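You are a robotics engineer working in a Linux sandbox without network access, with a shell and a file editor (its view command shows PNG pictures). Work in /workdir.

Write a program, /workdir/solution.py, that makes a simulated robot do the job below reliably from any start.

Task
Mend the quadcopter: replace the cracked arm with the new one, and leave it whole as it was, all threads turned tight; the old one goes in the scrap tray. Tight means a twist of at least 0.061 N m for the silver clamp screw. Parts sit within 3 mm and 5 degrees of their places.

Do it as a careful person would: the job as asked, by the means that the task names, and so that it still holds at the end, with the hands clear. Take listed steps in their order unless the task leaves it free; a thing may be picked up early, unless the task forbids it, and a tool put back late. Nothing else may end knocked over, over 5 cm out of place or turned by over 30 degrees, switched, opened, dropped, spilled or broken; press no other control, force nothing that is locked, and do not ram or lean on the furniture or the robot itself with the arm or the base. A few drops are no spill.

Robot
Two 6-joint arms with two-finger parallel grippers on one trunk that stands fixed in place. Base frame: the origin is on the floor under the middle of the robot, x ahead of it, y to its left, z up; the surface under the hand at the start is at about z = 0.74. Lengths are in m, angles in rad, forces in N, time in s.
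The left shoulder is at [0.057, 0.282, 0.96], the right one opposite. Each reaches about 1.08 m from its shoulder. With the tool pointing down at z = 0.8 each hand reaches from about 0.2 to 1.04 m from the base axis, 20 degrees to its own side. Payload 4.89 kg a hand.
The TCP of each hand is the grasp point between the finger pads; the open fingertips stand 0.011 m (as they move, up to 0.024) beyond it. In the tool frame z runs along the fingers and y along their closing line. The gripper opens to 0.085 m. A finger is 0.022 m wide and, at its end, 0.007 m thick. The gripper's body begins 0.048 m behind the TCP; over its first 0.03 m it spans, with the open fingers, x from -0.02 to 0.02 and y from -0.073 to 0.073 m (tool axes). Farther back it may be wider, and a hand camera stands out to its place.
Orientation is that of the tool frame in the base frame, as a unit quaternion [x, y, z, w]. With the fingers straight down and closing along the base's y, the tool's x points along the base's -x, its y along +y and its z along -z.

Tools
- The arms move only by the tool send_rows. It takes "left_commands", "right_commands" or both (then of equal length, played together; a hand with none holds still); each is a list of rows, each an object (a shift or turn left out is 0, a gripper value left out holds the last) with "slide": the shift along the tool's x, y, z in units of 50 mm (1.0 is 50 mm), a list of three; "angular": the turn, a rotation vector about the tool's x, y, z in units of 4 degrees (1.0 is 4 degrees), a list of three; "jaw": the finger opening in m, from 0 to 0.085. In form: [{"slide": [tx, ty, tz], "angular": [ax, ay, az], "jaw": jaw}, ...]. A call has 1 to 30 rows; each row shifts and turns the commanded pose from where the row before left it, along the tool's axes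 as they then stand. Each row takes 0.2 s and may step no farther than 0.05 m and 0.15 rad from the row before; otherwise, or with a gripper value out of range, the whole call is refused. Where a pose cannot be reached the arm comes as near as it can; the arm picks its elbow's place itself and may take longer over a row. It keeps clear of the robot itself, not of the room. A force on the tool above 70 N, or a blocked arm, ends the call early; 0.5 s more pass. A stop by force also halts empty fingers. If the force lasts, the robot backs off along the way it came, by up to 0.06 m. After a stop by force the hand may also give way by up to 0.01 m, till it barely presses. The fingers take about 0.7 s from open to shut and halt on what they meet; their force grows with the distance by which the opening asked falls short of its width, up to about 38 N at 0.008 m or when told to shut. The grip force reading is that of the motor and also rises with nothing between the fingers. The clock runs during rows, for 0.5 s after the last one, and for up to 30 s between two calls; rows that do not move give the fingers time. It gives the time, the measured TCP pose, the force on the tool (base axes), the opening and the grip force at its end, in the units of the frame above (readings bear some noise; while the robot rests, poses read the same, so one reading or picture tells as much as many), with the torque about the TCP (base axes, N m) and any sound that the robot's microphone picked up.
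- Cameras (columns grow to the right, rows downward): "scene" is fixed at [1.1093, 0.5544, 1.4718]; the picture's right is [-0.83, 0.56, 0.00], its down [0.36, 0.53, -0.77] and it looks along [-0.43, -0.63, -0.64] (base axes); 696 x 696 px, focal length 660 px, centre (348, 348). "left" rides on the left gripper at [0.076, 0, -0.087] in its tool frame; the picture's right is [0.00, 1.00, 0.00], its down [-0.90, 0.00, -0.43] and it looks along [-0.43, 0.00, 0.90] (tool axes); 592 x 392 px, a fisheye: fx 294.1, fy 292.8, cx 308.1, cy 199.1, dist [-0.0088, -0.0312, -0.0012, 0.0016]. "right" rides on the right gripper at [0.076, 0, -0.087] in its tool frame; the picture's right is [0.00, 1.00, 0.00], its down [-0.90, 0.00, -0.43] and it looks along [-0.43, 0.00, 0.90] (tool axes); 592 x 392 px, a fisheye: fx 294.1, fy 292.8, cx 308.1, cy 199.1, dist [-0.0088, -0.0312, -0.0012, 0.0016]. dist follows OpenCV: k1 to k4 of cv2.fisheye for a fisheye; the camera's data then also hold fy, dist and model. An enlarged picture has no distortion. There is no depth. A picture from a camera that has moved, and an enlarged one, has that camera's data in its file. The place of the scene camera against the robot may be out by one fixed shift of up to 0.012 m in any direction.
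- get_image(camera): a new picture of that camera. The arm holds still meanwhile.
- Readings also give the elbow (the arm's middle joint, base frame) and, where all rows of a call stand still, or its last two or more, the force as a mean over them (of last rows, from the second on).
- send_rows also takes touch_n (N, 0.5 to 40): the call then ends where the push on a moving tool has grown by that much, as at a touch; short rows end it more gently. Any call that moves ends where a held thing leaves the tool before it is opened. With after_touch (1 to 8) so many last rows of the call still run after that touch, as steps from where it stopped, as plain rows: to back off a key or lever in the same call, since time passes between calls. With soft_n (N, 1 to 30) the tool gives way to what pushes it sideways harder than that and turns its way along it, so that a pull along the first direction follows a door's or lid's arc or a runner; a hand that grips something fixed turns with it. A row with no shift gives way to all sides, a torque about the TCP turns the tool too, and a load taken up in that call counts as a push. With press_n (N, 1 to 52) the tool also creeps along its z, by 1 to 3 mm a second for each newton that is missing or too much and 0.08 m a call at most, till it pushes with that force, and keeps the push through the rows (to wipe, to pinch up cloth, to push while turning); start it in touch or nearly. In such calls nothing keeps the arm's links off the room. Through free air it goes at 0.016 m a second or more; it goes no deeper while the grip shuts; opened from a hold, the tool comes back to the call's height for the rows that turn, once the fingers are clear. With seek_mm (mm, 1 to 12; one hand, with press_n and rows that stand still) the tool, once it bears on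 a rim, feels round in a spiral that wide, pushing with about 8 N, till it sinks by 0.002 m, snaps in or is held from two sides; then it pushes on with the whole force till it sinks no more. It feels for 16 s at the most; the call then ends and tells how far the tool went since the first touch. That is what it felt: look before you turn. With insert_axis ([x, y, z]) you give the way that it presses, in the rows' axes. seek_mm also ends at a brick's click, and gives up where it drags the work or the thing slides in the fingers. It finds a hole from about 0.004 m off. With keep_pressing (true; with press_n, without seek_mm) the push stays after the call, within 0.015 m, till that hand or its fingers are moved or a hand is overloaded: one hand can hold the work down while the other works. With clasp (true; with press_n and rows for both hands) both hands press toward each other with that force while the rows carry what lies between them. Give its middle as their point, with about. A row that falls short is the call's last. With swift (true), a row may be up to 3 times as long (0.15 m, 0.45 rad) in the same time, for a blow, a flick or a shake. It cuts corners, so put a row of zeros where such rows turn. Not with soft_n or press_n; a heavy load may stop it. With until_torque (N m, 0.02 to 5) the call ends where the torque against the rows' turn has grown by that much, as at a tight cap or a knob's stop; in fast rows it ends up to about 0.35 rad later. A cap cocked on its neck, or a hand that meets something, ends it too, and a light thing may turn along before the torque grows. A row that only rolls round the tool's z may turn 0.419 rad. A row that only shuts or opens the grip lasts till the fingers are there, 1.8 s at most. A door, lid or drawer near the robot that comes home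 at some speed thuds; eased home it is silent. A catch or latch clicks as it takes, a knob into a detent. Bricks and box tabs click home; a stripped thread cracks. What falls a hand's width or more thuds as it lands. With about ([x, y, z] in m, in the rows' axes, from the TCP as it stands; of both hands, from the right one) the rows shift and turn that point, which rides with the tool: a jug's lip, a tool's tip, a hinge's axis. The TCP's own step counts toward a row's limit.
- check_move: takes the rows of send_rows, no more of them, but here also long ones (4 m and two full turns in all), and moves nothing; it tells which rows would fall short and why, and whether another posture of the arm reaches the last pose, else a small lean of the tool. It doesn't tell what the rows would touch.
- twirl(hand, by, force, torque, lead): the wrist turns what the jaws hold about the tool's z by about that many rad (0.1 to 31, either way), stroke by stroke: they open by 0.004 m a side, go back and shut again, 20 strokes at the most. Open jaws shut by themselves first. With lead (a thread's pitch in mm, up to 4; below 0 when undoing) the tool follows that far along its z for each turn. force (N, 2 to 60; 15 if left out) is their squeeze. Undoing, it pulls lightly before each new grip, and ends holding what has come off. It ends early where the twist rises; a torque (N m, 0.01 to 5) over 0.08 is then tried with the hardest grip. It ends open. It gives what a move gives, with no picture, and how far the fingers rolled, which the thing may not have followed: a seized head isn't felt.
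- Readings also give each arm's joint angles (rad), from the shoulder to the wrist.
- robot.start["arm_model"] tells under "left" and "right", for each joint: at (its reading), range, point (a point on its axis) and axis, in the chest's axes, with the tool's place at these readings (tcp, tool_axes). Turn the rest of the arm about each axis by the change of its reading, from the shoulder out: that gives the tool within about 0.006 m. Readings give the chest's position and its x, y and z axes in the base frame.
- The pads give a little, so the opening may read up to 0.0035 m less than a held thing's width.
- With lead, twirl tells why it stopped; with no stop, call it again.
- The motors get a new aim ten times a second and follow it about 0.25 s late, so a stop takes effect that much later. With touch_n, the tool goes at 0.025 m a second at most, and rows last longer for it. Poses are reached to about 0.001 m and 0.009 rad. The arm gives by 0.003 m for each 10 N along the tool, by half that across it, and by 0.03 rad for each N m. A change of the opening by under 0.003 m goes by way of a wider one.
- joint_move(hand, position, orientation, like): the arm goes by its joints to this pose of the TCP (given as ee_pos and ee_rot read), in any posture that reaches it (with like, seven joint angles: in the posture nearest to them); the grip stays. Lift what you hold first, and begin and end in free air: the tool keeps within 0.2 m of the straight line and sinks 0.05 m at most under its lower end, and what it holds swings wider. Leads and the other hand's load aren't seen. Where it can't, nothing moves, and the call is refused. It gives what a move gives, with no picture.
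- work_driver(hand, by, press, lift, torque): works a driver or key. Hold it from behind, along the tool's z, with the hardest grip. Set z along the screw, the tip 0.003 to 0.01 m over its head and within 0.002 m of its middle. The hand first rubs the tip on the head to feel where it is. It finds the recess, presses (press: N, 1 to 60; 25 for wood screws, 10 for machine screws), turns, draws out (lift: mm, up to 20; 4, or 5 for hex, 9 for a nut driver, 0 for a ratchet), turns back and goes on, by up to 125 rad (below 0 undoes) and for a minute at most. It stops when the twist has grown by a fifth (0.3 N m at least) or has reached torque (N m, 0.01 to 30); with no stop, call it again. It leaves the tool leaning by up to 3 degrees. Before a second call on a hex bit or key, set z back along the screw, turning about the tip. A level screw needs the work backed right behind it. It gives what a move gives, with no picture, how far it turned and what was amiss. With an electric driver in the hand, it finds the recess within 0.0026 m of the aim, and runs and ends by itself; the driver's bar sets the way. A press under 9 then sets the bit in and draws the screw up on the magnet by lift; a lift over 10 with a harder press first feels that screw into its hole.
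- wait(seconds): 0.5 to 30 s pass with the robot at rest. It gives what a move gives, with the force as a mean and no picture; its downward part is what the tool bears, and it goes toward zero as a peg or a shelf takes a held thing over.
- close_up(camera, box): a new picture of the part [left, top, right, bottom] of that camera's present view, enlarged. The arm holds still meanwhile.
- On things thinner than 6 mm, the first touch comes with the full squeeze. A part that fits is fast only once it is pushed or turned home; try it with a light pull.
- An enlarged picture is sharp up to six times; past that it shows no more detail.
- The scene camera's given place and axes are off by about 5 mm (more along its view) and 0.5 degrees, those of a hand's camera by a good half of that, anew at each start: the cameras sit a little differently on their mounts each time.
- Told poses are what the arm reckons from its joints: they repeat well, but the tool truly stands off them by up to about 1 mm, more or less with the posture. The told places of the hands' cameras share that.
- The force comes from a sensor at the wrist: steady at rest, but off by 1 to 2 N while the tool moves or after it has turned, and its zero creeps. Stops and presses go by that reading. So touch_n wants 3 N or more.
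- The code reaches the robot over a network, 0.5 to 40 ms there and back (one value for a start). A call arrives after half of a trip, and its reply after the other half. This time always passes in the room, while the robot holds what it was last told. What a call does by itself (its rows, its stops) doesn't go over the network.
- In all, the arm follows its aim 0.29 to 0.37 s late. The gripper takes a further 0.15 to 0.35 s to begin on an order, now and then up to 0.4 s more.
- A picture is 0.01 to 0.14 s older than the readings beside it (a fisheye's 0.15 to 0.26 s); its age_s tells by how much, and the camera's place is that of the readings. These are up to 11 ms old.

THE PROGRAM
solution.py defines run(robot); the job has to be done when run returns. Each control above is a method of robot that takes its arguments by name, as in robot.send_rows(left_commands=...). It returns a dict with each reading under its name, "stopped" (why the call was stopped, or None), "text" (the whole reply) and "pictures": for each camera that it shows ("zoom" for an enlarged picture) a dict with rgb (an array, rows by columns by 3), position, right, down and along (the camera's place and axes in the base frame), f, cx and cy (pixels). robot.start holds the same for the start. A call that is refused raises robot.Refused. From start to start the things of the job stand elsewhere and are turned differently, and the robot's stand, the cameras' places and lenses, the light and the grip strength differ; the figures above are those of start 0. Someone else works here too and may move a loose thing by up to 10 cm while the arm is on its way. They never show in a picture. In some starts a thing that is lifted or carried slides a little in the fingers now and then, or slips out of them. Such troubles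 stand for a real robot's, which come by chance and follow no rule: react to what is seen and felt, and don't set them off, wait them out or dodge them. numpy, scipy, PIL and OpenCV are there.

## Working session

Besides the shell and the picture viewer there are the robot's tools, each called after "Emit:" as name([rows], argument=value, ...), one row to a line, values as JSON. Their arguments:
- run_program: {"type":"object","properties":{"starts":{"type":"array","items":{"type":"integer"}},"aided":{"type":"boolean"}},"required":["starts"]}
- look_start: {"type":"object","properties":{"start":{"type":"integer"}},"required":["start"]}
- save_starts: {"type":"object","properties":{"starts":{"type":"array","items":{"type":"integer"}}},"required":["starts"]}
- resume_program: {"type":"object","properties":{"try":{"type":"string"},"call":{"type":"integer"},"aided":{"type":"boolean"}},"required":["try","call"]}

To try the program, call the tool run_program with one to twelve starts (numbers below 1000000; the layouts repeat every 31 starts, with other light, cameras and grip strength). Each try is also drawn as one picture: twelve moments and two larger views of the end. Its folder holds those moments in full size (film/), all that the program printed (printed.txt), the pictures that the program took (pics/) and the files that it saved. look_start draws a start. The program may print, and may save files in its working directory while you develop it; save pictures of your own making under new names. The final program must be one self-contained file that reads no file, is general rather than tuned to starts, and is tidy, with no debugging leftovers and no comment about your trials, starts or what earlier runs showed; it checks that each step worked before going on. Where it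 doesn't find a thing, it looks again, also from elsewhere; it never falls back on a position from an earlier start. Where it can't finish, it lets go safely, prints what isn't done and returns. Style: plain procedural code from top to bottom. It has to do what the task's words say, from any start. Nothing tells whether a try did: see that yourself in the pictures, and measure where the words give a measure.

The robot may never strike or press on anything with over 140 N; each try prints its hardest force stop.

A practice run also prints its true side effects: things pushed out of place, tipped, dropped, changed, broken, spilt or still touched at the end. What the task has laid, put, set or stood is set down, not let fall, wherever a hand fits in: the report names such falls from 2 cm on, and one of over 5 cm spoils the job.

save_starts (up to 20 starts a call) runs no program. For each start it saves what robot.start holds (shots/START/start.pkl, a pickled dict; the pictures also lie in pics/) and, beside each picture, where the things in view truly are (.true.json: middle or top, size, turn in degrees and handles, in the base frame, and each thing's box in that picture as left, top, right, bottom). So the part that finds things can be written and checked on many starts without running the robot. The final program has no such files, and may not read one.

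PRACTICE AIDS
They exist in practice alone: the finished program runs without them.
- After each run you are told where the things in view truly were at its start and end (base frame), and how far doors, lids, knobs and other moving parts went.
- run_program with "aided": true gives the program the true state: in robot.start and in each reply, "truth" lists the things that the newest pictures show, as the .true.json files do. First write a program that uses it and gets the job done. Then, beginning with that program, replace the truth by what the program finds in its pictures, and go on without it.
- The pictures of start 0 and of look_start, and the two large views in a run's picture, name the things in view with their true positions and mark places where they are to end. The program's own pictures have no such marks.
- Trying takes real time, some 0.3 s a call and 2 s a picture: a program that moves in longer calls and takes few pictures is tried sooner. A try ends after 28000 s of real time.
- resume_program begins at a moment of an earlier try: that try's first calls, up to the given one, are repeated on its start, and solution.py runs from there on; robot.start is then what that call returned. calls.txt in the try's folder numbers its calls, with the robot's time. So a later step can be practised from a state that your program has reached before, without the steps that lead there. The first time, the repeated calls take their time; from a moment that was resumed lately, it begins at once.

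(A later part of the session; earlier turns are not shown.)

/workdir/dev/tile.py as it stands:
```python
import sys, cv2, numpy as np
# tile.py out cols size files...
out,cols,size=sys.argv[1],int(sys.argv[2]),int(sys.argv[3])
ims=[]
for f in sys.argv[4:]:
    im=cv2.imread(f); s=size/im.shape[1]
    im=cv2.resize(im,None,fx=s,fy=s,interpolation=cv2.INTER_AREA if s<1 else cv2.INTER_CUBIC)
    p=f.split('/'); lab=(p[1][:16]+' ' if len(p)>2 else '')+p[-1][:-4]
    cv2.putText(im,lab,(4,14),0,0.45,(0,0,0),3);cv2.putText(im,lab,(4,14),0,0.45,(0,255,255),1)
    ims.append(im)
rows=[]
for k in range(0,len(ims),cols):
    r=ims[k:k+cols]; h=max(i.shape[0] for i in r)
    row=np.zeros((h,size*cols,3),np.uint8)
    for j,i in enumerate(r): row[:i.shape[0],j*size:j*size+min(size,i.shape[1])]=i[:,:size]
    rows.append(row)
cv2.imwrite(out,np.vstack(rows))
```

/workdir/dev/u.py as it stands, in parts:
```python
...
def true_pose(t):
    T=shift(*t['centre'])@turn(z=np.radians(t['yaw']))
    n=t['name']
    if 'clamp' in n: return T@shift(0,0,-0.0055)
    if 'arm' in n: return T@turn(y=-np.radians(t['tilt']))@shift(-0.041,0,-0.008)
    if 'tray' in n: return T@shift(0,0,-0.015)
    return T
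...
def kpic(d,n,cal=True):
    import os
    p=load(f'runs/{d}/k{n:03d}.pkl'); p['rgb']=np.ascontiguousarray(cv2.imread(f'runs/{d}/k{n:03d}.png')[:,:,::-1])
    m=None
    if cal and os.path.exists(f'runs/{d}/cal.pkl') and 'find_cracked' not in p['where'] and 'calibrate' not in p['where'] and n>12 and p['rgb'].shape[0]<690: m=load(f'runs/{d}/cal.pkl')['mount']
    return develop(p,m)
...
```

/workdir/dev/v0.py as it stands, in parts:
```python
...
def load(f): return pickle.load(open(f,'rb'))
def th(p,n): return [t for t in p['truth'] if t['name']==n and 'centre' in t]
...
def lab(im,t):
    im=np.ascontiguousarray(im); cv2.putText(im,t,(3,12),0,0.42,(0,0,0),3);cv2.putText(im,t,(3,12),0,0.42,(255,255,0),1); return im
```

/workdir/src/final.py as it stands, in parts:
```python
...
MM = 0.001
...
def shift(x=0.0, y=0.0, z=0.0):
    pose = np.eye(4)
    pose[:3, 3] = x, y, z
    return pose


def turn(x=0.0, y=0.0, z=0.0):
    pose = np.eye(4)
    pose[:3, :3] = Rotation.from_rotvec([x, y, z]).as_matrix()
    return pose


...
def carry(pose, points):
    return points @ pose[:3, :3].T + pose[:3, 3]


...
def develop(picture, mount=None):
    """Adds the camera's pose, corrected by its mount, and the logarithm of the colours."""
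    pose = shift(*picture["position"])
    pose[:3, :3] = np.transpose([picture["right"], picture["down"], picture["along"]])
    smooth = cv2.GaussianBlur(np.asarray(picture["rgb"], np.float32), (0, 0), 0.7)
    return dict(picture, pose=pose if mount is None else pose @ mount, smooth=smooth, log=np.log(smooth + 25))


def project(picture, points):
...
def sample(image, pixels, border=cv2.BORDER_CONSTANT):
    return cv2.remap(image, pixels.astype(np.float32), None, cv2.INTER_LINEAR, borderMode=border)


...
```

Emit:
run_program(starts=[6,7,8,14,15,16,18,19,20,21,25,27], aided=true)

```text
start 6: the program ran to its end; ended at 145 s after 96 calls; force stops 0; side effects: ra arm on the floor; picture: runs/012_start6/film.png
truly, at the start (base frame, m): new arm middle [0.638, 0.006, 0.761], turned -51.0 degrees; red arm clamp middle [0.895, 0.125, 0.769], turned 180.0 degrees; silver clamp screw middle [0.908, 0.125, 0.766], turned -135.0 degrees; silver clamp screw middle [0.882, 0.125, 0.766], turned -135.0 degrees; cracked arm middle [0.854, 0.125, 0.772], turned 180.0 degrees; scrap tray top [0.777, -0.119, 0.744], turned -121.0 degrees; scrap tray middle [0.777, -0.119, 0.755], turned -121.0 degrees
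truly, at the end (base frame, m): new arm middle [0.378, 0.548, 0.012], turned 142.0 degrees; red arm clamp middle [0.895, 0.126, 0.769], turned 179.0 degrees; silver clamp screw middle [0.908, 0.126, 0.766], turned -136.0 degrees; silver clamp screw middle [0.882, 0.126, 0.766], turned -136.0 degrees; cracked arm middle [0.854, 0.126, 0.772], turned 179.0 degrees; scrap tray top [0.777, -0.119, 0.744], turned -121.0 degrees

start 7: the program ran to its end; ended at 126 s after 87 calls; force stops 0; side effects: none; picture: runs/012_start7/film.png
truly, at the start (base frame, m): new arm middle [0.623, -0.002, 0.761], turned -114.0 degrees; red arm clamp middle [0.824, 0.054, 0.769], turned 180.0 degrees; cracked arm middle [0.783, 0.054, 0.772], turned 180.0 degrees; scrap tray top [0.76, -0.175, 0.744], turned 26.0 degrees; scrap tray middle [0.76, -0.175, 0.755], turned 26.0 degrees; yellow hex driver middle [1.045, 0.192, 0.815], turned -135.0 degrees; long-range quadcopter middle [0.893, 0.054, 0.778], turned -135.0 degrees
truly, at the end (base frame, m): new arm middle [0.445, 0.204, 0.747], turned -55.0 degrees; red arm clamp middle [0.824, 0.055, 0.769], turned 179.0 degrees; cracked arm middle [0.783, 0.056, 0.772], turned 179.0 degrees; scrap tray top [0.76, -0.175, 0.744], turned 26.0 degrees

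start 8: the program ran to its end; ended at 136 s after 97 calls; force stops 0; side effects: ra arm on the floor; picture: runs/012_start8/film.png
truly, at the start (base frame, m): new arm middle [0.629, -0.016, 0.761], turned 120.0 degrees; red arm clamp middle [0.824, 0.054, 0.769], turned 180.0 degrees; silver clamp screw middle [0.837, 0.054, 0.766], turned -135.0 degrees; silver clamp screw middle [0.811, 0.054, 0.766], turned -135.0 degrees; cracked arm middle [0.783, 0.054, 0.772], turned 180.0 degrees; scrap tray top [0.793, -0.19, 0.744], turned -135.0 degrees; scrap tray middle [0.793, -0.19, 0.755], turned -135.0 degrees
truly, at the end (base frame, m): new arm middle [0.162, 0.39, 0.011], turned -131.0 degrees; red arm clamp middle [0.824, 0.053, 0.769], turned -179.0 degrees; silver clamp screw middle [0.837, 0.053, 0.766], turned -134.0 degrees; silver clamp screw middle [0.811, 0.053, 0.766], turned -134.0 degrees; cracked arm middle [0.783, 0.053, 0.772], turned -179.0 degrees; scrap tray top [0.793, -0.19, 0.744], turned -135.0 degrees

start 14: the program ran to its end; ended at 130 s after 88 calls; force stops 0; side effects: ra arm on the floor; picture: runs/012_start14/film.png
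truly, at the start (base frame, m): new arm middle [0.703, 0.005, 0.761], turned -7.0 degrees; red arm clamp middle [0.895, 0.125, 0.769], turned 180.0 degrees; silver clamp screw middle [0.882, 0.125, 0.766], turned -135.0 degrees; cracked arm middle [0.854, 0.125, 0.772], turned 180.0 degrees; scrap tray top [0.827, -0.098, 0.744], turned 43.0 degrees; scrap tray middle [0.827, -0.098, 0.755], turned 43.0 degrees
truly, at the end (base frame, m): new arm middle [0.063, 0.264, 0.012], turned 6.0 degrees; red arm clamp middle [0.895, 0.126, 0.769], turned 179.0 degrees; cracked arm middle [0.854, 0.126, 0.772], turned 179.0 degrees; scrap tray top [0.827, -0.098, 0.744], turned 43.0 degrees

start 15: the program crashed; ended at 176 s after 104 calls; force stops 0; side effects: ra arm on the floor; picture: runs/012_start15/film.png
truly, at the start (base frame, m): new arm middle [0.76, 0.001, 0.761], turned -33.0 degrees; red arm clamp middle [0.859, 0.09, 0.769], turned 180.0 degrees; silver clamp screw middle [0.872, 0.09, 0.766], turned -135.0 degrees; silver clamp screw middle [0.846, 0.09, 0.766], turned -135.0 degrees; cracked arm middle [0.818, 0.09, 0.772], turned 180.0 degrees; scrap tray top [0.789, -0.179, 0.744], turned -132.0 degrees; scrap tray middle [0.789, -0.179, 0.755], turned -132.0 degrees
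truly, at the end (base frame, m): new arm middle [0.416, 0.278, 0.012], turned -150.0 degrees; red arm clamp middle [0.86, 0.09, 0.769], turned 180.0 degrees; silver clamp screw middle [0.873, 0.09, 0.766], turned -135.0 degrees; silver clamp screw middle [0.847, 0.091, 0.766], turned -135.0 degrees; cracked arm middle [0.819, 0.091, 0.772], turned 180.0 degrees; scrap tray top [0.789, -0.179, 0.744], turned -132.0 degrees
Traceback (most recent call last):
  File "solution.py", line 1053, in run
    _exp(_Robot(robot))
    ~~~~^^^^^^^^^^^^^^^
  File "solution.py", line 1050, in _exp
    travel_near(bot,reachable(bot,T@shift(dx,0,dz)),jaw=0.024); zoom(bot,T@shift(-0.041),ARM)
    ~~~~~~~~~~~^^^^^^^^^^^^^^^^^^^^^^^^^^^^^^^^^^^^^^^^^^^^^^^
  File "solution.py", line 583, in travel_near
    (move if distance(hand_pose(bot), goal) < 0.08 else travel)(bot, goal, jaw=jaw)
    ~~~~~~~~~~~~~~~~~~~~~~~~~~~~~~~~~~~~~~~~~~~~~~~~~~~~~~~~~~~^^^^^^^^^^^^^^^^^^^^
  File "solution.py", line 382, in travel
    return move(bot, *tops, goal, jaw=jaw)
  File "solution.py", line 371, in move
    return send(bot, rows + REST, **options)
  File "solution.py", line 354, in send
    raise RuntimeError(f"the hand met something ({why})")
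RuntimeError: the hand met something (stopped in row 4 (left hand): the arm was blocked (upper arm on something outside); the commanded pose is now the measured one)

start 16: the program ran to its end; ended at 152 s after 91 calls; force stops 0; side effects: ra arm on the floor; picture: runs/012_start16/film.png
truly, at the start (base frame, m): new arm middle [0.608, -0.085, 0.761], turned -60.0 degrees; red arm clamp middle [0.824, 0.054, 0.769], turned 180.0 degrees; silver clamp screw middle [0.837, 0.054, 0.766], turned -135.0 degrees; silver clamp screw middle [0.811, 0.054, 0.766], turned -135.0 degrees; cracked arm middle [0.783, 0.054, 0.772], turned 180.0 degrees; scrap tray top [0.762, -0.191, 0.744], turned -148.0 degrees; scrap tray middle [0.762, -0.191, 0.755], turned -148.0 degrees; yellow hex driver middle [1.045, 0.192, 0.815], turned -135.0 degrees; long-range quadcopter middle [0.893, 0.054, 0.778], turned -135.0 degrees
truly, at the end (base frame, m): new arm middle [0.526, 0.405, 0.012], turned -161.0 degrees; red arm clamp middle [0.824, 0.054, 0.769], turned -180.0 degrees; silver clamp screw middle [0.837, 0.054, 0.766], turned -135.0 degrees; silver clamp screw middle [0.811, 0.054, 0.766], turned -135.0 degrees; cracked arm middle [0.783, 0.054, 0.772], turned -180.0 degrees; scrap tray top [0.762, -0.191, 0.744], turned -148.0 degrees

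start 18: the program crashed; ended at 173 s after 119 calls; force stops 0; side effects: ra arm on the floor; picture: runs/012_start18/film.png
truly, at the start (base frame, m): new arm middle [0.686, 0.053, 0.761], turned 121.0 degrees; red arm clamp middle [0.859, 0.09, 0.769], turned 180.0 degrees; silver clamp screw middle [0.872, 0.09, 0.766], turned -135.0 degrees; silver clamp screw middle [0.846, 0.09, 0.766], turned -135.0 degrees; cracked arm middle [0.818, 0.09, 0.772], turned 180.0 degrees; scrap tray top [0.796, -0.186, 0.744], turned -112.0 degrees; scrap tray middle [0.796, -0.186, 0.755], turned -112.0 degrees
truly, at the end (base frame, m): red arm clamp middle [0.86, 0.089, 0.769], turned -180.0 degrees; silver clamp screw middle [0.873, 0.089, 0.766], turned -135.0 degrees; silver clamp screw middle [0.847, 0.089, 0.766], turned -135.0 degrees; cracked arm middle [0.819, 0.089, 0.772], turned -180.0 degrees; scrap tray top [0.796, -0.186, 0.744], turned -112.0 degrees; long-range quadcopter middle [0.929, 0.089, 0.778], turned -135.0 degrees; yellow hex driver middle [1.081, 0.227, 0.815], turned -135.0 degrees; leaflet middle [1.16, -0.057, 0.873], turned -137.0 degrees
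Traceback (most recent call last):
  File "solution.py", line 1053, in run
    _exp(_Robot(robot))
    ~~~~^^^^^^^^^^^^^^^
  File "solution.py", line 1041, in _exp
    arm=find_arm(bot,'new arm',NEW_LOOK,near); held=pick_arm(bot,arm)
  File "solution.py", line 797, in find_arm
    return locate(bot, name, look, ARM, shift(z=13 * MM) @ turn(y=-0.05), near, rise=0.004, pitch=0.05)
  File "solution.py", line 482, in locate
    raise RuntimeError(f"the {name} was not found")
RuntimeError: the new arm was not found

start 19: the program ran to its end; ended at 134 s after 92 calls; force stops 0; side effects: none; picture: runs/012_start19/film.png
truly, at the start (base frame, m): new arm middle [0.619, -0.074, 0.761], turned 16.0 degrees; red arm clamp middle [0.824, -0.016, 0.769], turned 180.0 degrees; silver clamp screw middle [0.837, -0.016, 0.766], turned -135.0 degrees; silver clamp screw middle [0.811, -0.016, 0.766], turned -135.0 degrees; cracked arm middle [0.783, -0.016, 0.772], turned 180.0 degrees; scrap tray top [0.748, -0.249, 0.744], turned -145.0 degrees; scrap tray middle [0.748, -0.249, 0.755], turned -145.0 degrees; long-range quadcopter middle [0.893, -0.016, 0.778], turned -135.0 degrees
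truly, at the end (base frame, m): new arm middle [0.45, 0.141, 0.748], turned -49.0 degrees; red arm clamp middle [0.824, -0.017, 0.769], turned -179.0 degrees; silver clamp screw middle [0.837, -0.017, 0.766], turned -134.0 degrees; silver clamp screw middle [0.811, -0.018, 0.766], turned -134.0 degrees; cracked arm middle [0.783, -0.018, 0.772], turned -179.0 degrees; scrap tray top [0.748, -0.249, 0.744], turned -145.0 degrees

start 20: the program ran to its end; ended at 153 s after 92 calls; force stops 0; side effects: ra arm on the floor; picture: runs/012_start20/film.png
truly, at the start (base frame, m): new arm middle [0.664, -0.105, 0.761], turned 96.0 degrees; red arm clamp middle [0.859, 0.019, 0.769], turned 180.0 degrees; silver clamp screw middle [0.872, 0.019, 0.766], turned -135.0 degrees; silver clamp screw middle [0.846, 0.019, 0.766], turned -135.0 degrees; cracked arm middle [0.818, 0.019, 0.772], turned 180.0 degrees; scrap tray top [0.789, -0.219, 0.744], turned -135.0 degrees; scrap tray middle [0.789, -0.219, 0.755], turned -135.0 degrees
truly, at the end (base frame, m): new arm middle [0.557, 0.697, 0.012], turned -134.0 degrees; red arm clamp middle [0.859, 0.019, 0.769], turned 180.0 degrees; silver clamp screw middle [0.872, 0.019, 0.766], turned -135.0 degrees; silver clamp screw middle [0.846, 0.019, 0.766], turned -135.0 degrees; cracked arm middle [0.818, 0.019, 0.772], turned 180.0 degrees; scrap tray top [0.789, -0.219, 0.744], turned -135.0 degrees

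start 21: the program ran to its end; ended at 132 s after 88 calls; force stops 0; side effects: ra arm on the floor; picture: runs/012_start21/film.png
truly, at the start (base frame, m): new arm middle [0.687, -0.065, 0.761], turned 78.0 degrees; red arm clamp middle [0.859, 0.09, 0.769], turned 180.0 degrees; silver clamp screw middle [0.872, 0.09, 0.766], turned -135.0 degrees; silver clamp screw middle [0.846, 0.09, 0.766], turned -135.0 degrees; cracked arm middle [0.818, 0.09, 0.772], turned 180.0 degrees; scrap tray top [0.778, -0.162, 0.744], turned -145.0 degrees; scrap tray middle [0.778, -0.162, 0.755], turned -145.0 degrees
truly, at the end (base frame, m): new arm middle [0.141, 0.283, 0.012], turned -54.0 degrees; red arm clamp middle [0.86, 0.09, 0.769], turned 179.0 degrees; silver clamp screw middle [0.873, 0.09, 0.766], turned -136.0 degrees; silver clamp screw middle [0.847, 0.091, 0.766], turned -136.0 degrees; cracked arm middle [0.819, 0.091, 0.772], turned 179.0 degrees; scrap tray top [0.778, -0.162, 0.744], turned -145.0 degrees

start 25: the program crashed; ended at 141 s after 91 calls; force stops 1, the hardest at 70 N; side effects: ra arm on the floor; picture: runs/012_start25/film.png
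truly, at the start (base frame, m): new arm middle [0.621, -0.086, 0.766], turned 164.0 degrees; red arm clamp middle [0.789, 0.019, 0.769], turned 180.0 degrees; silver clamp screw middle [0.802, 0.019, 0.766], turned -135.0 degrees; silver clamp screw middle [0.776, 0.019, 0.766], turned -135.0 degrees; cracked arm middle [0.748, 0.019, 0.772], turned 180.0 degrees; scrap tray top [0.694, -0.225, 0.744], turned -143.0 degrees; scrap tray middle [0.694, -0.225, 0.755], turned -143.0 degrees; yellow hex driver middle [1.01, 0.157, 0.815], turned -135.0 degrees; long-range quadcopter middle [0.858, 0.019, 0.778], turned -135.0 degrees
truly, at the end (base frame, m): new arm middle [0.296, 0.099, 0.012], turned 64.0 degrees; red arm clamp middle [0.789, 0.018, 0.769], turned -179.0 degrees; silver clamp screw middle [0.802, 0.018, 0.766], turned -134.0 degrees; silver clamp screw middle [0.776, 0.018, 0.766], turned -134.0 degrees; cracked arm middle [0.748, 0.018, 0.772], turned -179.0 degrees; scrap tray top [0.694, -0.225, 0.744], turned -143.0 degrees
Traceback (most recent call last):
  File "solution.py", line 1053, in run
    _exp(_Robot(robot))
    ~~~~^^^^^^^^^^^^^^^
  File "solution.py", line 1050, in _exp
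    travel_near(bot,reachable(bot,T@shift(dx,0,dz)),jaw=0.024); zoom(bot,T@shift(-0.041),ARM)
    ~~~~~~~~~~~^^^^^^^^^^^^^^^^^^^^^^^^^^^^^^^^^^^^^^^^^^^^^^^
  File "solution.py", line 583, in travel_near
    (move if distance(hand_pose(bot), goal) < 0.08 else travel)(bot, goal, jaw=jaw)
    ~~~~~~~~~~~~~~~~~~~~~~~~~~~~~~~~~~~~~~~~~~~~~~~~~~~~~~~~~~~^^^^^^^^^^^^^^^^^^^^
  File "solution.py", line 382, in travel
    return move(bot, *tops, goal, jaw=jaw)
  File "solution.py", line 371, in move
    return send(bot, rows + REST, **options)
  File "solution.py", line 354, in send
    raise RuntimeError(f"the hand met something ({why})")
RuntimeError: the hand met something (stopped in row 15 (left hand): the force on the tool passed its limit at 70 N (the readings are from after the stop); the commanded pose is now the measured one)

start 27: the program ran to its end; ended at 127 s after 87 calls; force stops 0; side effects: ra arm on the floor; picture: runs/012_start27/film.png
truly, at the start (base frame, m): new arm middle [0.736, -0.011, 0.766], turned -177.0 degrees; red arm clamp middle [0.895, 0.125, 0.769], turned 180.0 degrees; cracked arm middle [0.854, 0.125, 0.772], turned 180.0 degrees; scrap tray top [0.818, -0.162, 0.744], turned -135.0 degrees; scrap tray middle [0.818, -0.162, 0.755], turned -135.0 degrees
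truly, at the end (base frame, m): new arm middle [0.074, 0.202, 0.038], turned 38.0 degrees; red arm clamp middle [0.895, 0.126, 0.769], turned 180.0 degrees; cracked arm middle [0.854, 0.126, 0.772], turned 180.0 degrees; scrap tray top [0.818, -0.162, 0.744], turned -135.0 degrees
```

```bash
cd /workdir; cat > dev/t_top.py <<'E'
from u import *
ims=[]
for s in (0,3,6,9,11,13,19,27):
    st=load(f'shots/{s}/start.pkl'); tr=json.load(open(f'shots/{s}/pics/000_scene.true.json'))
    p=develop(st['pictures']['scene']); p['truth']=tr['things']; T=true_pose(th(p,'red arm clamp')[0])
    l=np.arange(-400,400,2)*MM
    g=np.stack(np.meshgrid(l,l+0.05,[-0.024]),-1)[:,:,0][...,[1,0,2]]
    im=sample(p['rgb'],project(p,carry(T,g))).copy()
    for k in range(-300,401,100):
        for j in range(-300,301,100): cv2.circle(im,(200+j//2,175+k//2),2,(0,255,255) if k or j else (255,0,255),-1)
    ims.append(lab(im,str(s)) if lab(im,str(s)) is not None else im)
cv2.imwrite('dev/t.png',np.vstack([np.hstack(ims[:4]),np.hstack(ims[4:])])[:,:,::-1])
E
python dev/t_top.py; grep -h "REST" runs/012_*/log.txt | cut -c1-200; for s in 6 7 8 19; do grep -h "FT" runs/012_start$s/log.txt | tr '\n' ' ' | sed 's/   FT//g; s/ \(head\|clamp\|arm\) open/\n\1/g'; done
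```

```text
   REST {'name': 'new arm', 'centre': [0.063, 0.264, 0.012], 'size': [0.132, 0.028, 0.052], 'yaw': 6.0, 'tilt': 92, 'foot_top_z': [-0.007, 0.03]}
   REST {'name': 'new arm', 'centre': [0.758, 0.004, 0.761], 'size': [0.132, 0.028, 0.052], 'yaw': -32.0, 'tilt': 6, 'foot_top_z': [0.729, 0.794]}
   REST {'name': 'new arm', 'centre': [0.416, 0.278, 0.012], 'size': [0.132, 0.028, 0.052], 'yaw': -150.0, 'tilt': 92, 'foot_top_z': [-0.007, 0.03]}
   REST {'name': 'new arm', 'centre': [0.526, 0.405, 0.012], 'size': [0.132, 0.028, 0.052], 'yaw': -161.0, 'tilt': 92, 'foot_top_z': [-0.007, 0.03]}
   REST {'name': 'new arm', 'centre': [-0.174, 1.04, 0.021], 'size': [0.132, 0.028, 0.052], 'yaw': -145.0, 'tilt': 6, 'foot_top_z': [-0.011, 0.054]}
   REST {'name': 'new arm', 'centre': [0.45, 0.141, 0.748], 'size': [0.132, 0.028, 0.052], 'yaw': -49.0, 'tilt': 95, 'foot_top_z': [0.722, 0.773]}
   REST {'name': 'new arm', 'centre': [0.557, 0.697, 0.012], 'size': [0.132, 0.028, 0.052], 'yaw': -134.0, 'tilt': 92, 'foot_top_z': [-0.007, 0.03]}
   REST {'name': 'new arm', 'centre': [0.141, 0.283, 0.012], 'size': [0.132, 0.028, 0.052], 'yaw': -54.0, 'tilt': 92, 'foot_top_z': [-0.007, 0.03]}
   REST {'name': 'new arm', 'centre': [0.296, 0.099, 0.012], 'size': [0.132, 0.028, 0.052], 'yaw': 64.0, 'tilt': 92, 'foot_top_z': [-0.007, 0.03]}
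   REST {'name': 'new arm', 'centre': [0.074, 0.202, 0.038], 'size': [0.132, 0.028, 0.052], 'yaw': 38.0, 'tilt': 180, 'foot_top_z': [0.012, 0.064]}
   REST {'name': 'new arm', 'centre': [0.378, 0.548, 0.012], 'size': [0.132, 0.028, 0.052], 'yaw': 142.0, 'tilt': 92, 'foot_top_z': [-0.007, 0.03]}
   REST {'name': 'new arm', 'centre': [0.445, 0.204, 0.747], 'size': [0.132, 0.028, 0.052], 'yaw': -55.0, 'tilt': 95, 'foot_top_z': [0.722, 0.773]}
   REST {'name': 'new arm', 'centre': [0.162, 0.39, 0.011], 'size': [0.132, 0.028, 0.052], 'yaw': -131.0, 'tilt': 163, 'foot_top_z': [-0.033, 0.055]}

head [0.5 0.6 0.2] [-0.09 0.05 0.01]  head shut [-0.4 -0.0 -0.3] [-0.01 -0.03 -0.00]  head up [-0.8 0.8 -3.4] [-0.02 -0.05 -0.01]  head down [-0.2 0.7 -1.6] [0.02 0.06 0.00] 
clamp [0.1 0.0 -0.4] [0.01 0.02 0.04]  clamp shut [0.7 0.4 0.1] [-0.05 0.18 0.03]  clamp up [-2.1 1.5 -5.7] [-0.06 -0.12 -0.00]  clamp down [2.4 -0.4 -1.8] [-0.04 0.17 0.06] 
arm [0.5 -0.8 0.0] [0.11 0.08 0.01]  arm shut [1.2 2.5 1.1] [0.01 -0.25 -0.12]  arm up [-2.9 3.1 -6.6] [0.13 -0.26 -0.13]  arm down [-0.4 0.9 -1.5] [0.11 -0.02 -0.01] 
head [0.1 -0.4 0.3] [0.05 -0.01 0.00]  head shut [-0.0 0.1 0.2] [0.03 -0.01 0.00]  head up [0.0 -0.3 -3.0] [0.06 -0.03 -0.01]  head down [0.2 0.1 -2.2] [-0.02 0.05 0.01] 
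clamp [0.1 -0.4 -0.2] [0.05 0.01 0.01]  clamp shut [1.1 -0.1 0.3] [0.06 0.07 0.00]  clamp up [-1.9 0.9 -5.0] [0.08 -0.23 -0.02]  clamp down [0.4 -0.4 -1.8] [-0.01 0.06 0.10] 
arm [0.2 0.3 0.5] [-0.04 0.02 -0.00]  arm shut [1.2 1.0 0.0] [-0.02 0.32 -0.08]  arm up [-1.2 1.1 -5.1] [-0.01 -0.29 -0.08]  arm down [3.1 2.4 -3.3] [0.08 0.33 0.00] 
head [-0.3 -0.2 0.8] [0.06 0.03 0.00]  head shut [0.0 -1.0 0.9] [0.05 0.00 0.00]  head up [-1.4 -0.5 -3.6] [0.03 0.02 -0.02]  head down [0.1 -0.1 -2.8] [0.02 -0.03 0.00] 
clamp [-0.0 -0.3 0.6] [0.03 0.01 0.01]  clamp shut [1.7 -3.8 0.3] [-0.03 0.17 0.11]  clamp up [-4.6 -1.4 -7.0] [-0.10 -0.05 0.01]  clamp down [-1.3 -2.5 -2.4] [-0.08 -0.03 0.12] 
arm [-0.4 0.3 0.3] [-0.04 -0.07 -0.00]  arm shut [-0.2 -0.5 0.3] [-0.09 0.40 0.14]  arm up [-3.4 -1.2 -6.0] [-0.09 -0.32 0.03]  arm down [-1.9 -2.1 -1.9] [-0.03 -0.14 0.21] 
head [-0.1 0.0 0.7] [-0.00 -0.01 0.03]  head shut [-0.0 -0.2 0.4] [-0.01 0.02 0.02]  head up [0.3 -0.1 -2.3] [-0.02 0.02 0.01]  head down [0.1 0.4 0.3] [-0.08 -0.01 0.01] 
clamp [-0.3 -0.5 0.6] [0.07 -0.03 -0.01]  clamp shut [0.8 -1.0 1.4] [-0.02 -0.19 -0.01]  clamp up [-1.8 -0.7 -5.1] [0.04 -0.30 -0.03]  clamp down [4.3 -3.6 -0.2] [0.00 0.15 0.03] 
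arm [-0.3 0.4 0.3] [-0.04 -0.04 0.02]  arm shut [-0.6 -2.3 -0.1] [0.01 0.08 0.14]  arm up [-3.2 -2.0 -5.5] [-0.06 -0.19 0.10]  arm down [-0.8 -2.4 -3.8] [-0.19 0.09 0.18] 
```

View /workdir/dev/t.png

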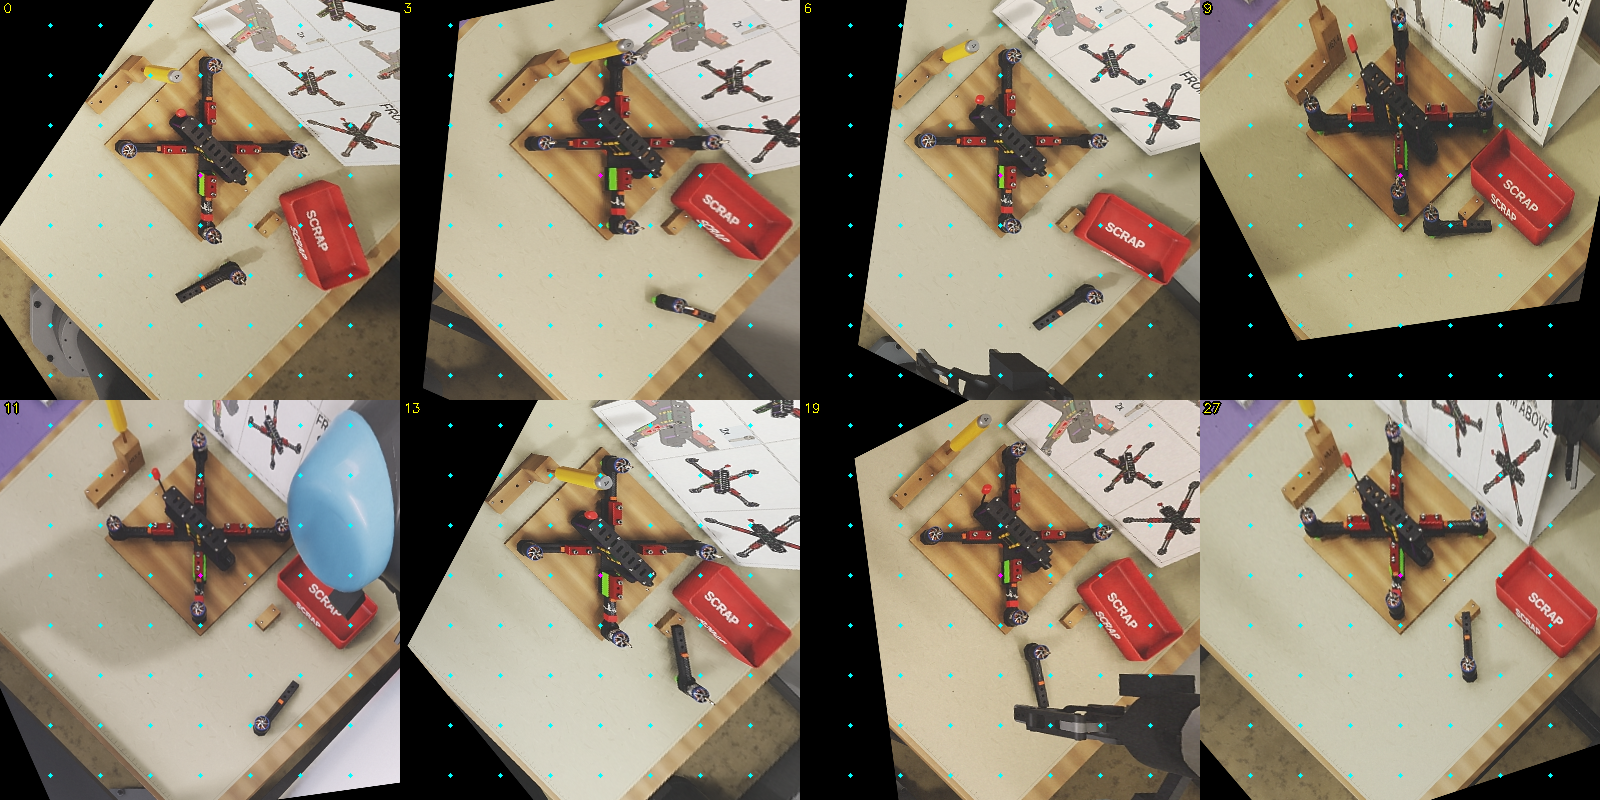

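```bash
cd /workdir; ls runs/012_start7/k08*.png runs/012_start19/k0[89]*.png; python dev/tile.py dev/t.png 3 560 runs/012_start7/k08[1357].png runs/012_start19/k088.png runs/012_start19/k092.png
```

```text
runs/012_start19/k083.png
runs/012_start19/k085.png
runs/012_start19/k086.png
runs/012_start19/k088.png
runs/012_start19/k090.png
runs/012_start19/k092.png
runs/012_start7/k080.png
runs/012_start7/k081.png
runs/012_start7/k083.png
runs/012_start7/k085.png
runs/012_start7/k087.png
```

View /workdir/dev/t.png

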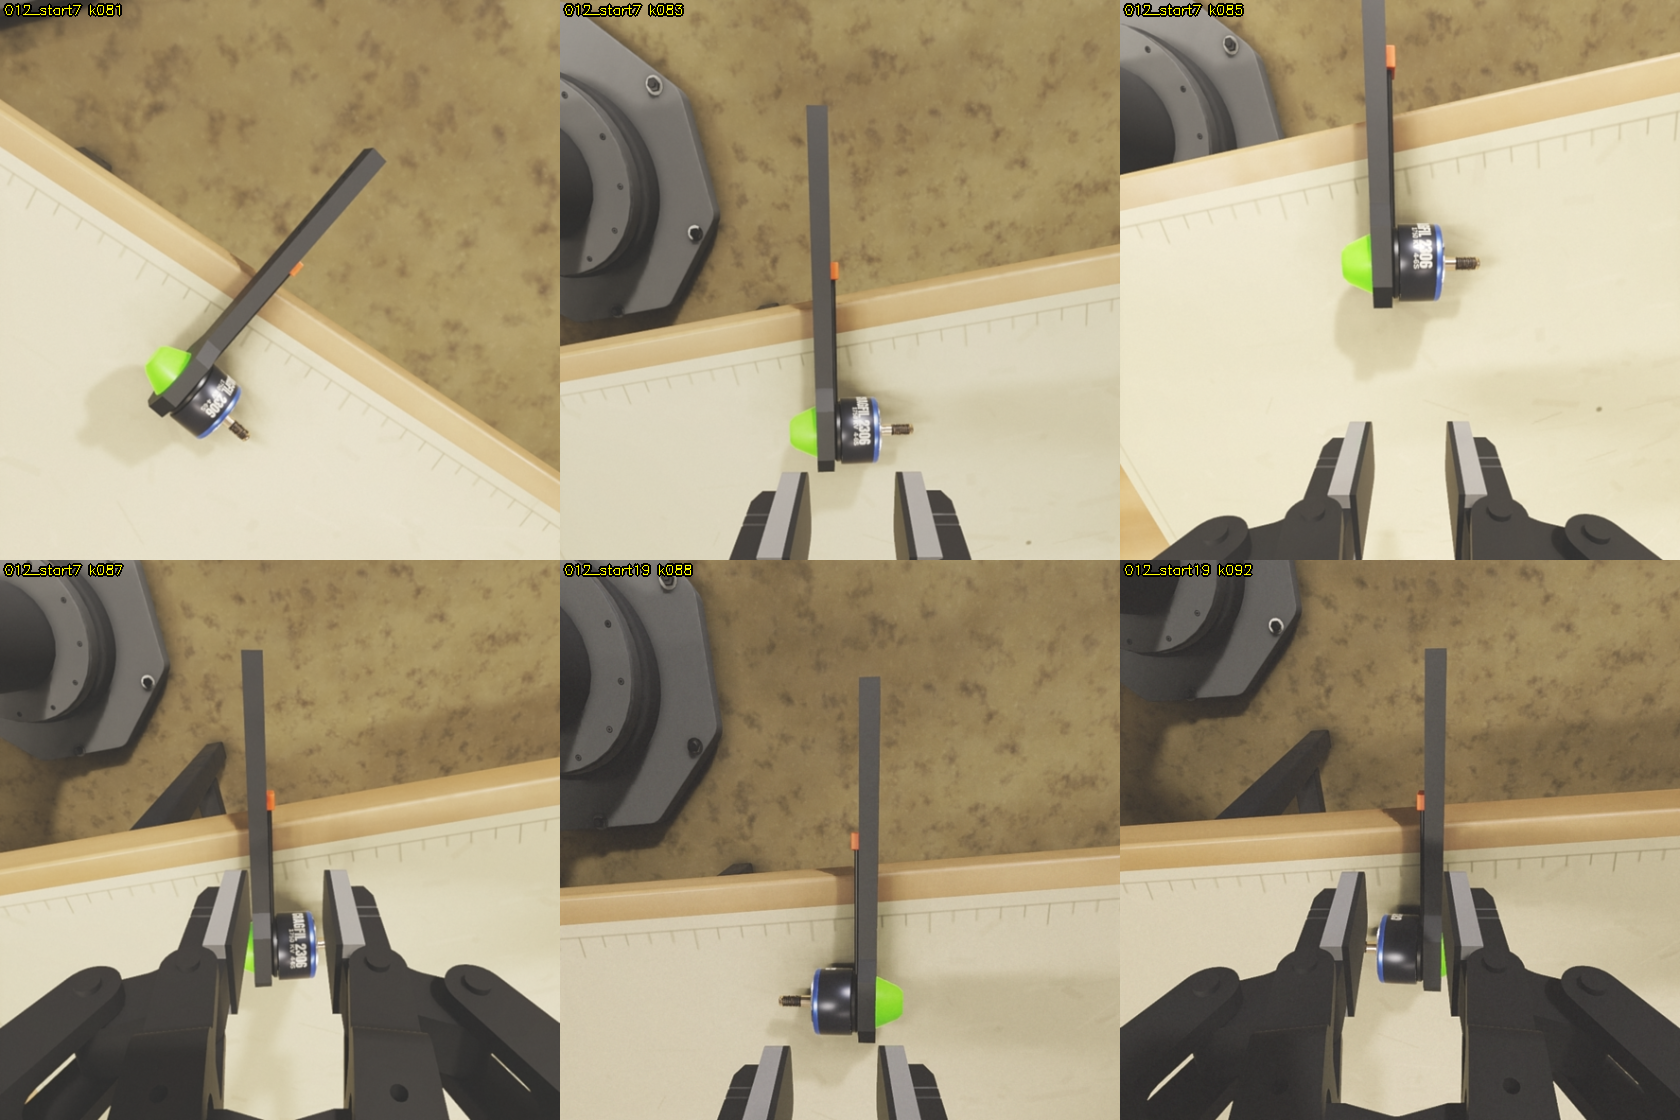

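```bash
cd /workdir; cat > dev/t_side.py <<'E'
from u import *
ims=[]
for d,n in (('012_start7',83),('012_start7',85),('012_start19',90)):
    p=kpic(d,n); t=th(p,'new arm')[0]
    T=shift(*t['centre'])@turn(z=np.radians(t['yaw']))@turn(y=-0.13)@shift(-0.041)
    g=np.stack(np.meshgrid(np.arange(-35,120,0.1),np.arange(32,-32,-0.1),[0]),-1)[:,:,0]*MM
    im=sample(p['rgb'],project(p,carry(T,g))).copy()
    for k in range(-30,120,10):
        cv2.line(im,((k+35)*10,0),((k+35)*10,640),(0,0,255),1); cv2.putText(im,str(k),((k+35)*10+2,14),0,0.5,(0,0,255))
    for j in range(-30,31,10): cv2.line(im,(0,(32-j)*10),(1550,(32-j)*10),(0,0,255),1); cv2.putText(im,str(j),(2,(32-j)*10-2),0,0.5,(0,0,255))
    ims.append(im if not ims else im[:,775:])
cv2.imwrite('dev/t.png',np.vstack([ims[0],np.hstack(ims[1:])])[:,:,::-1])
E
python dev/t_side.py
```

```text
(no output)
```

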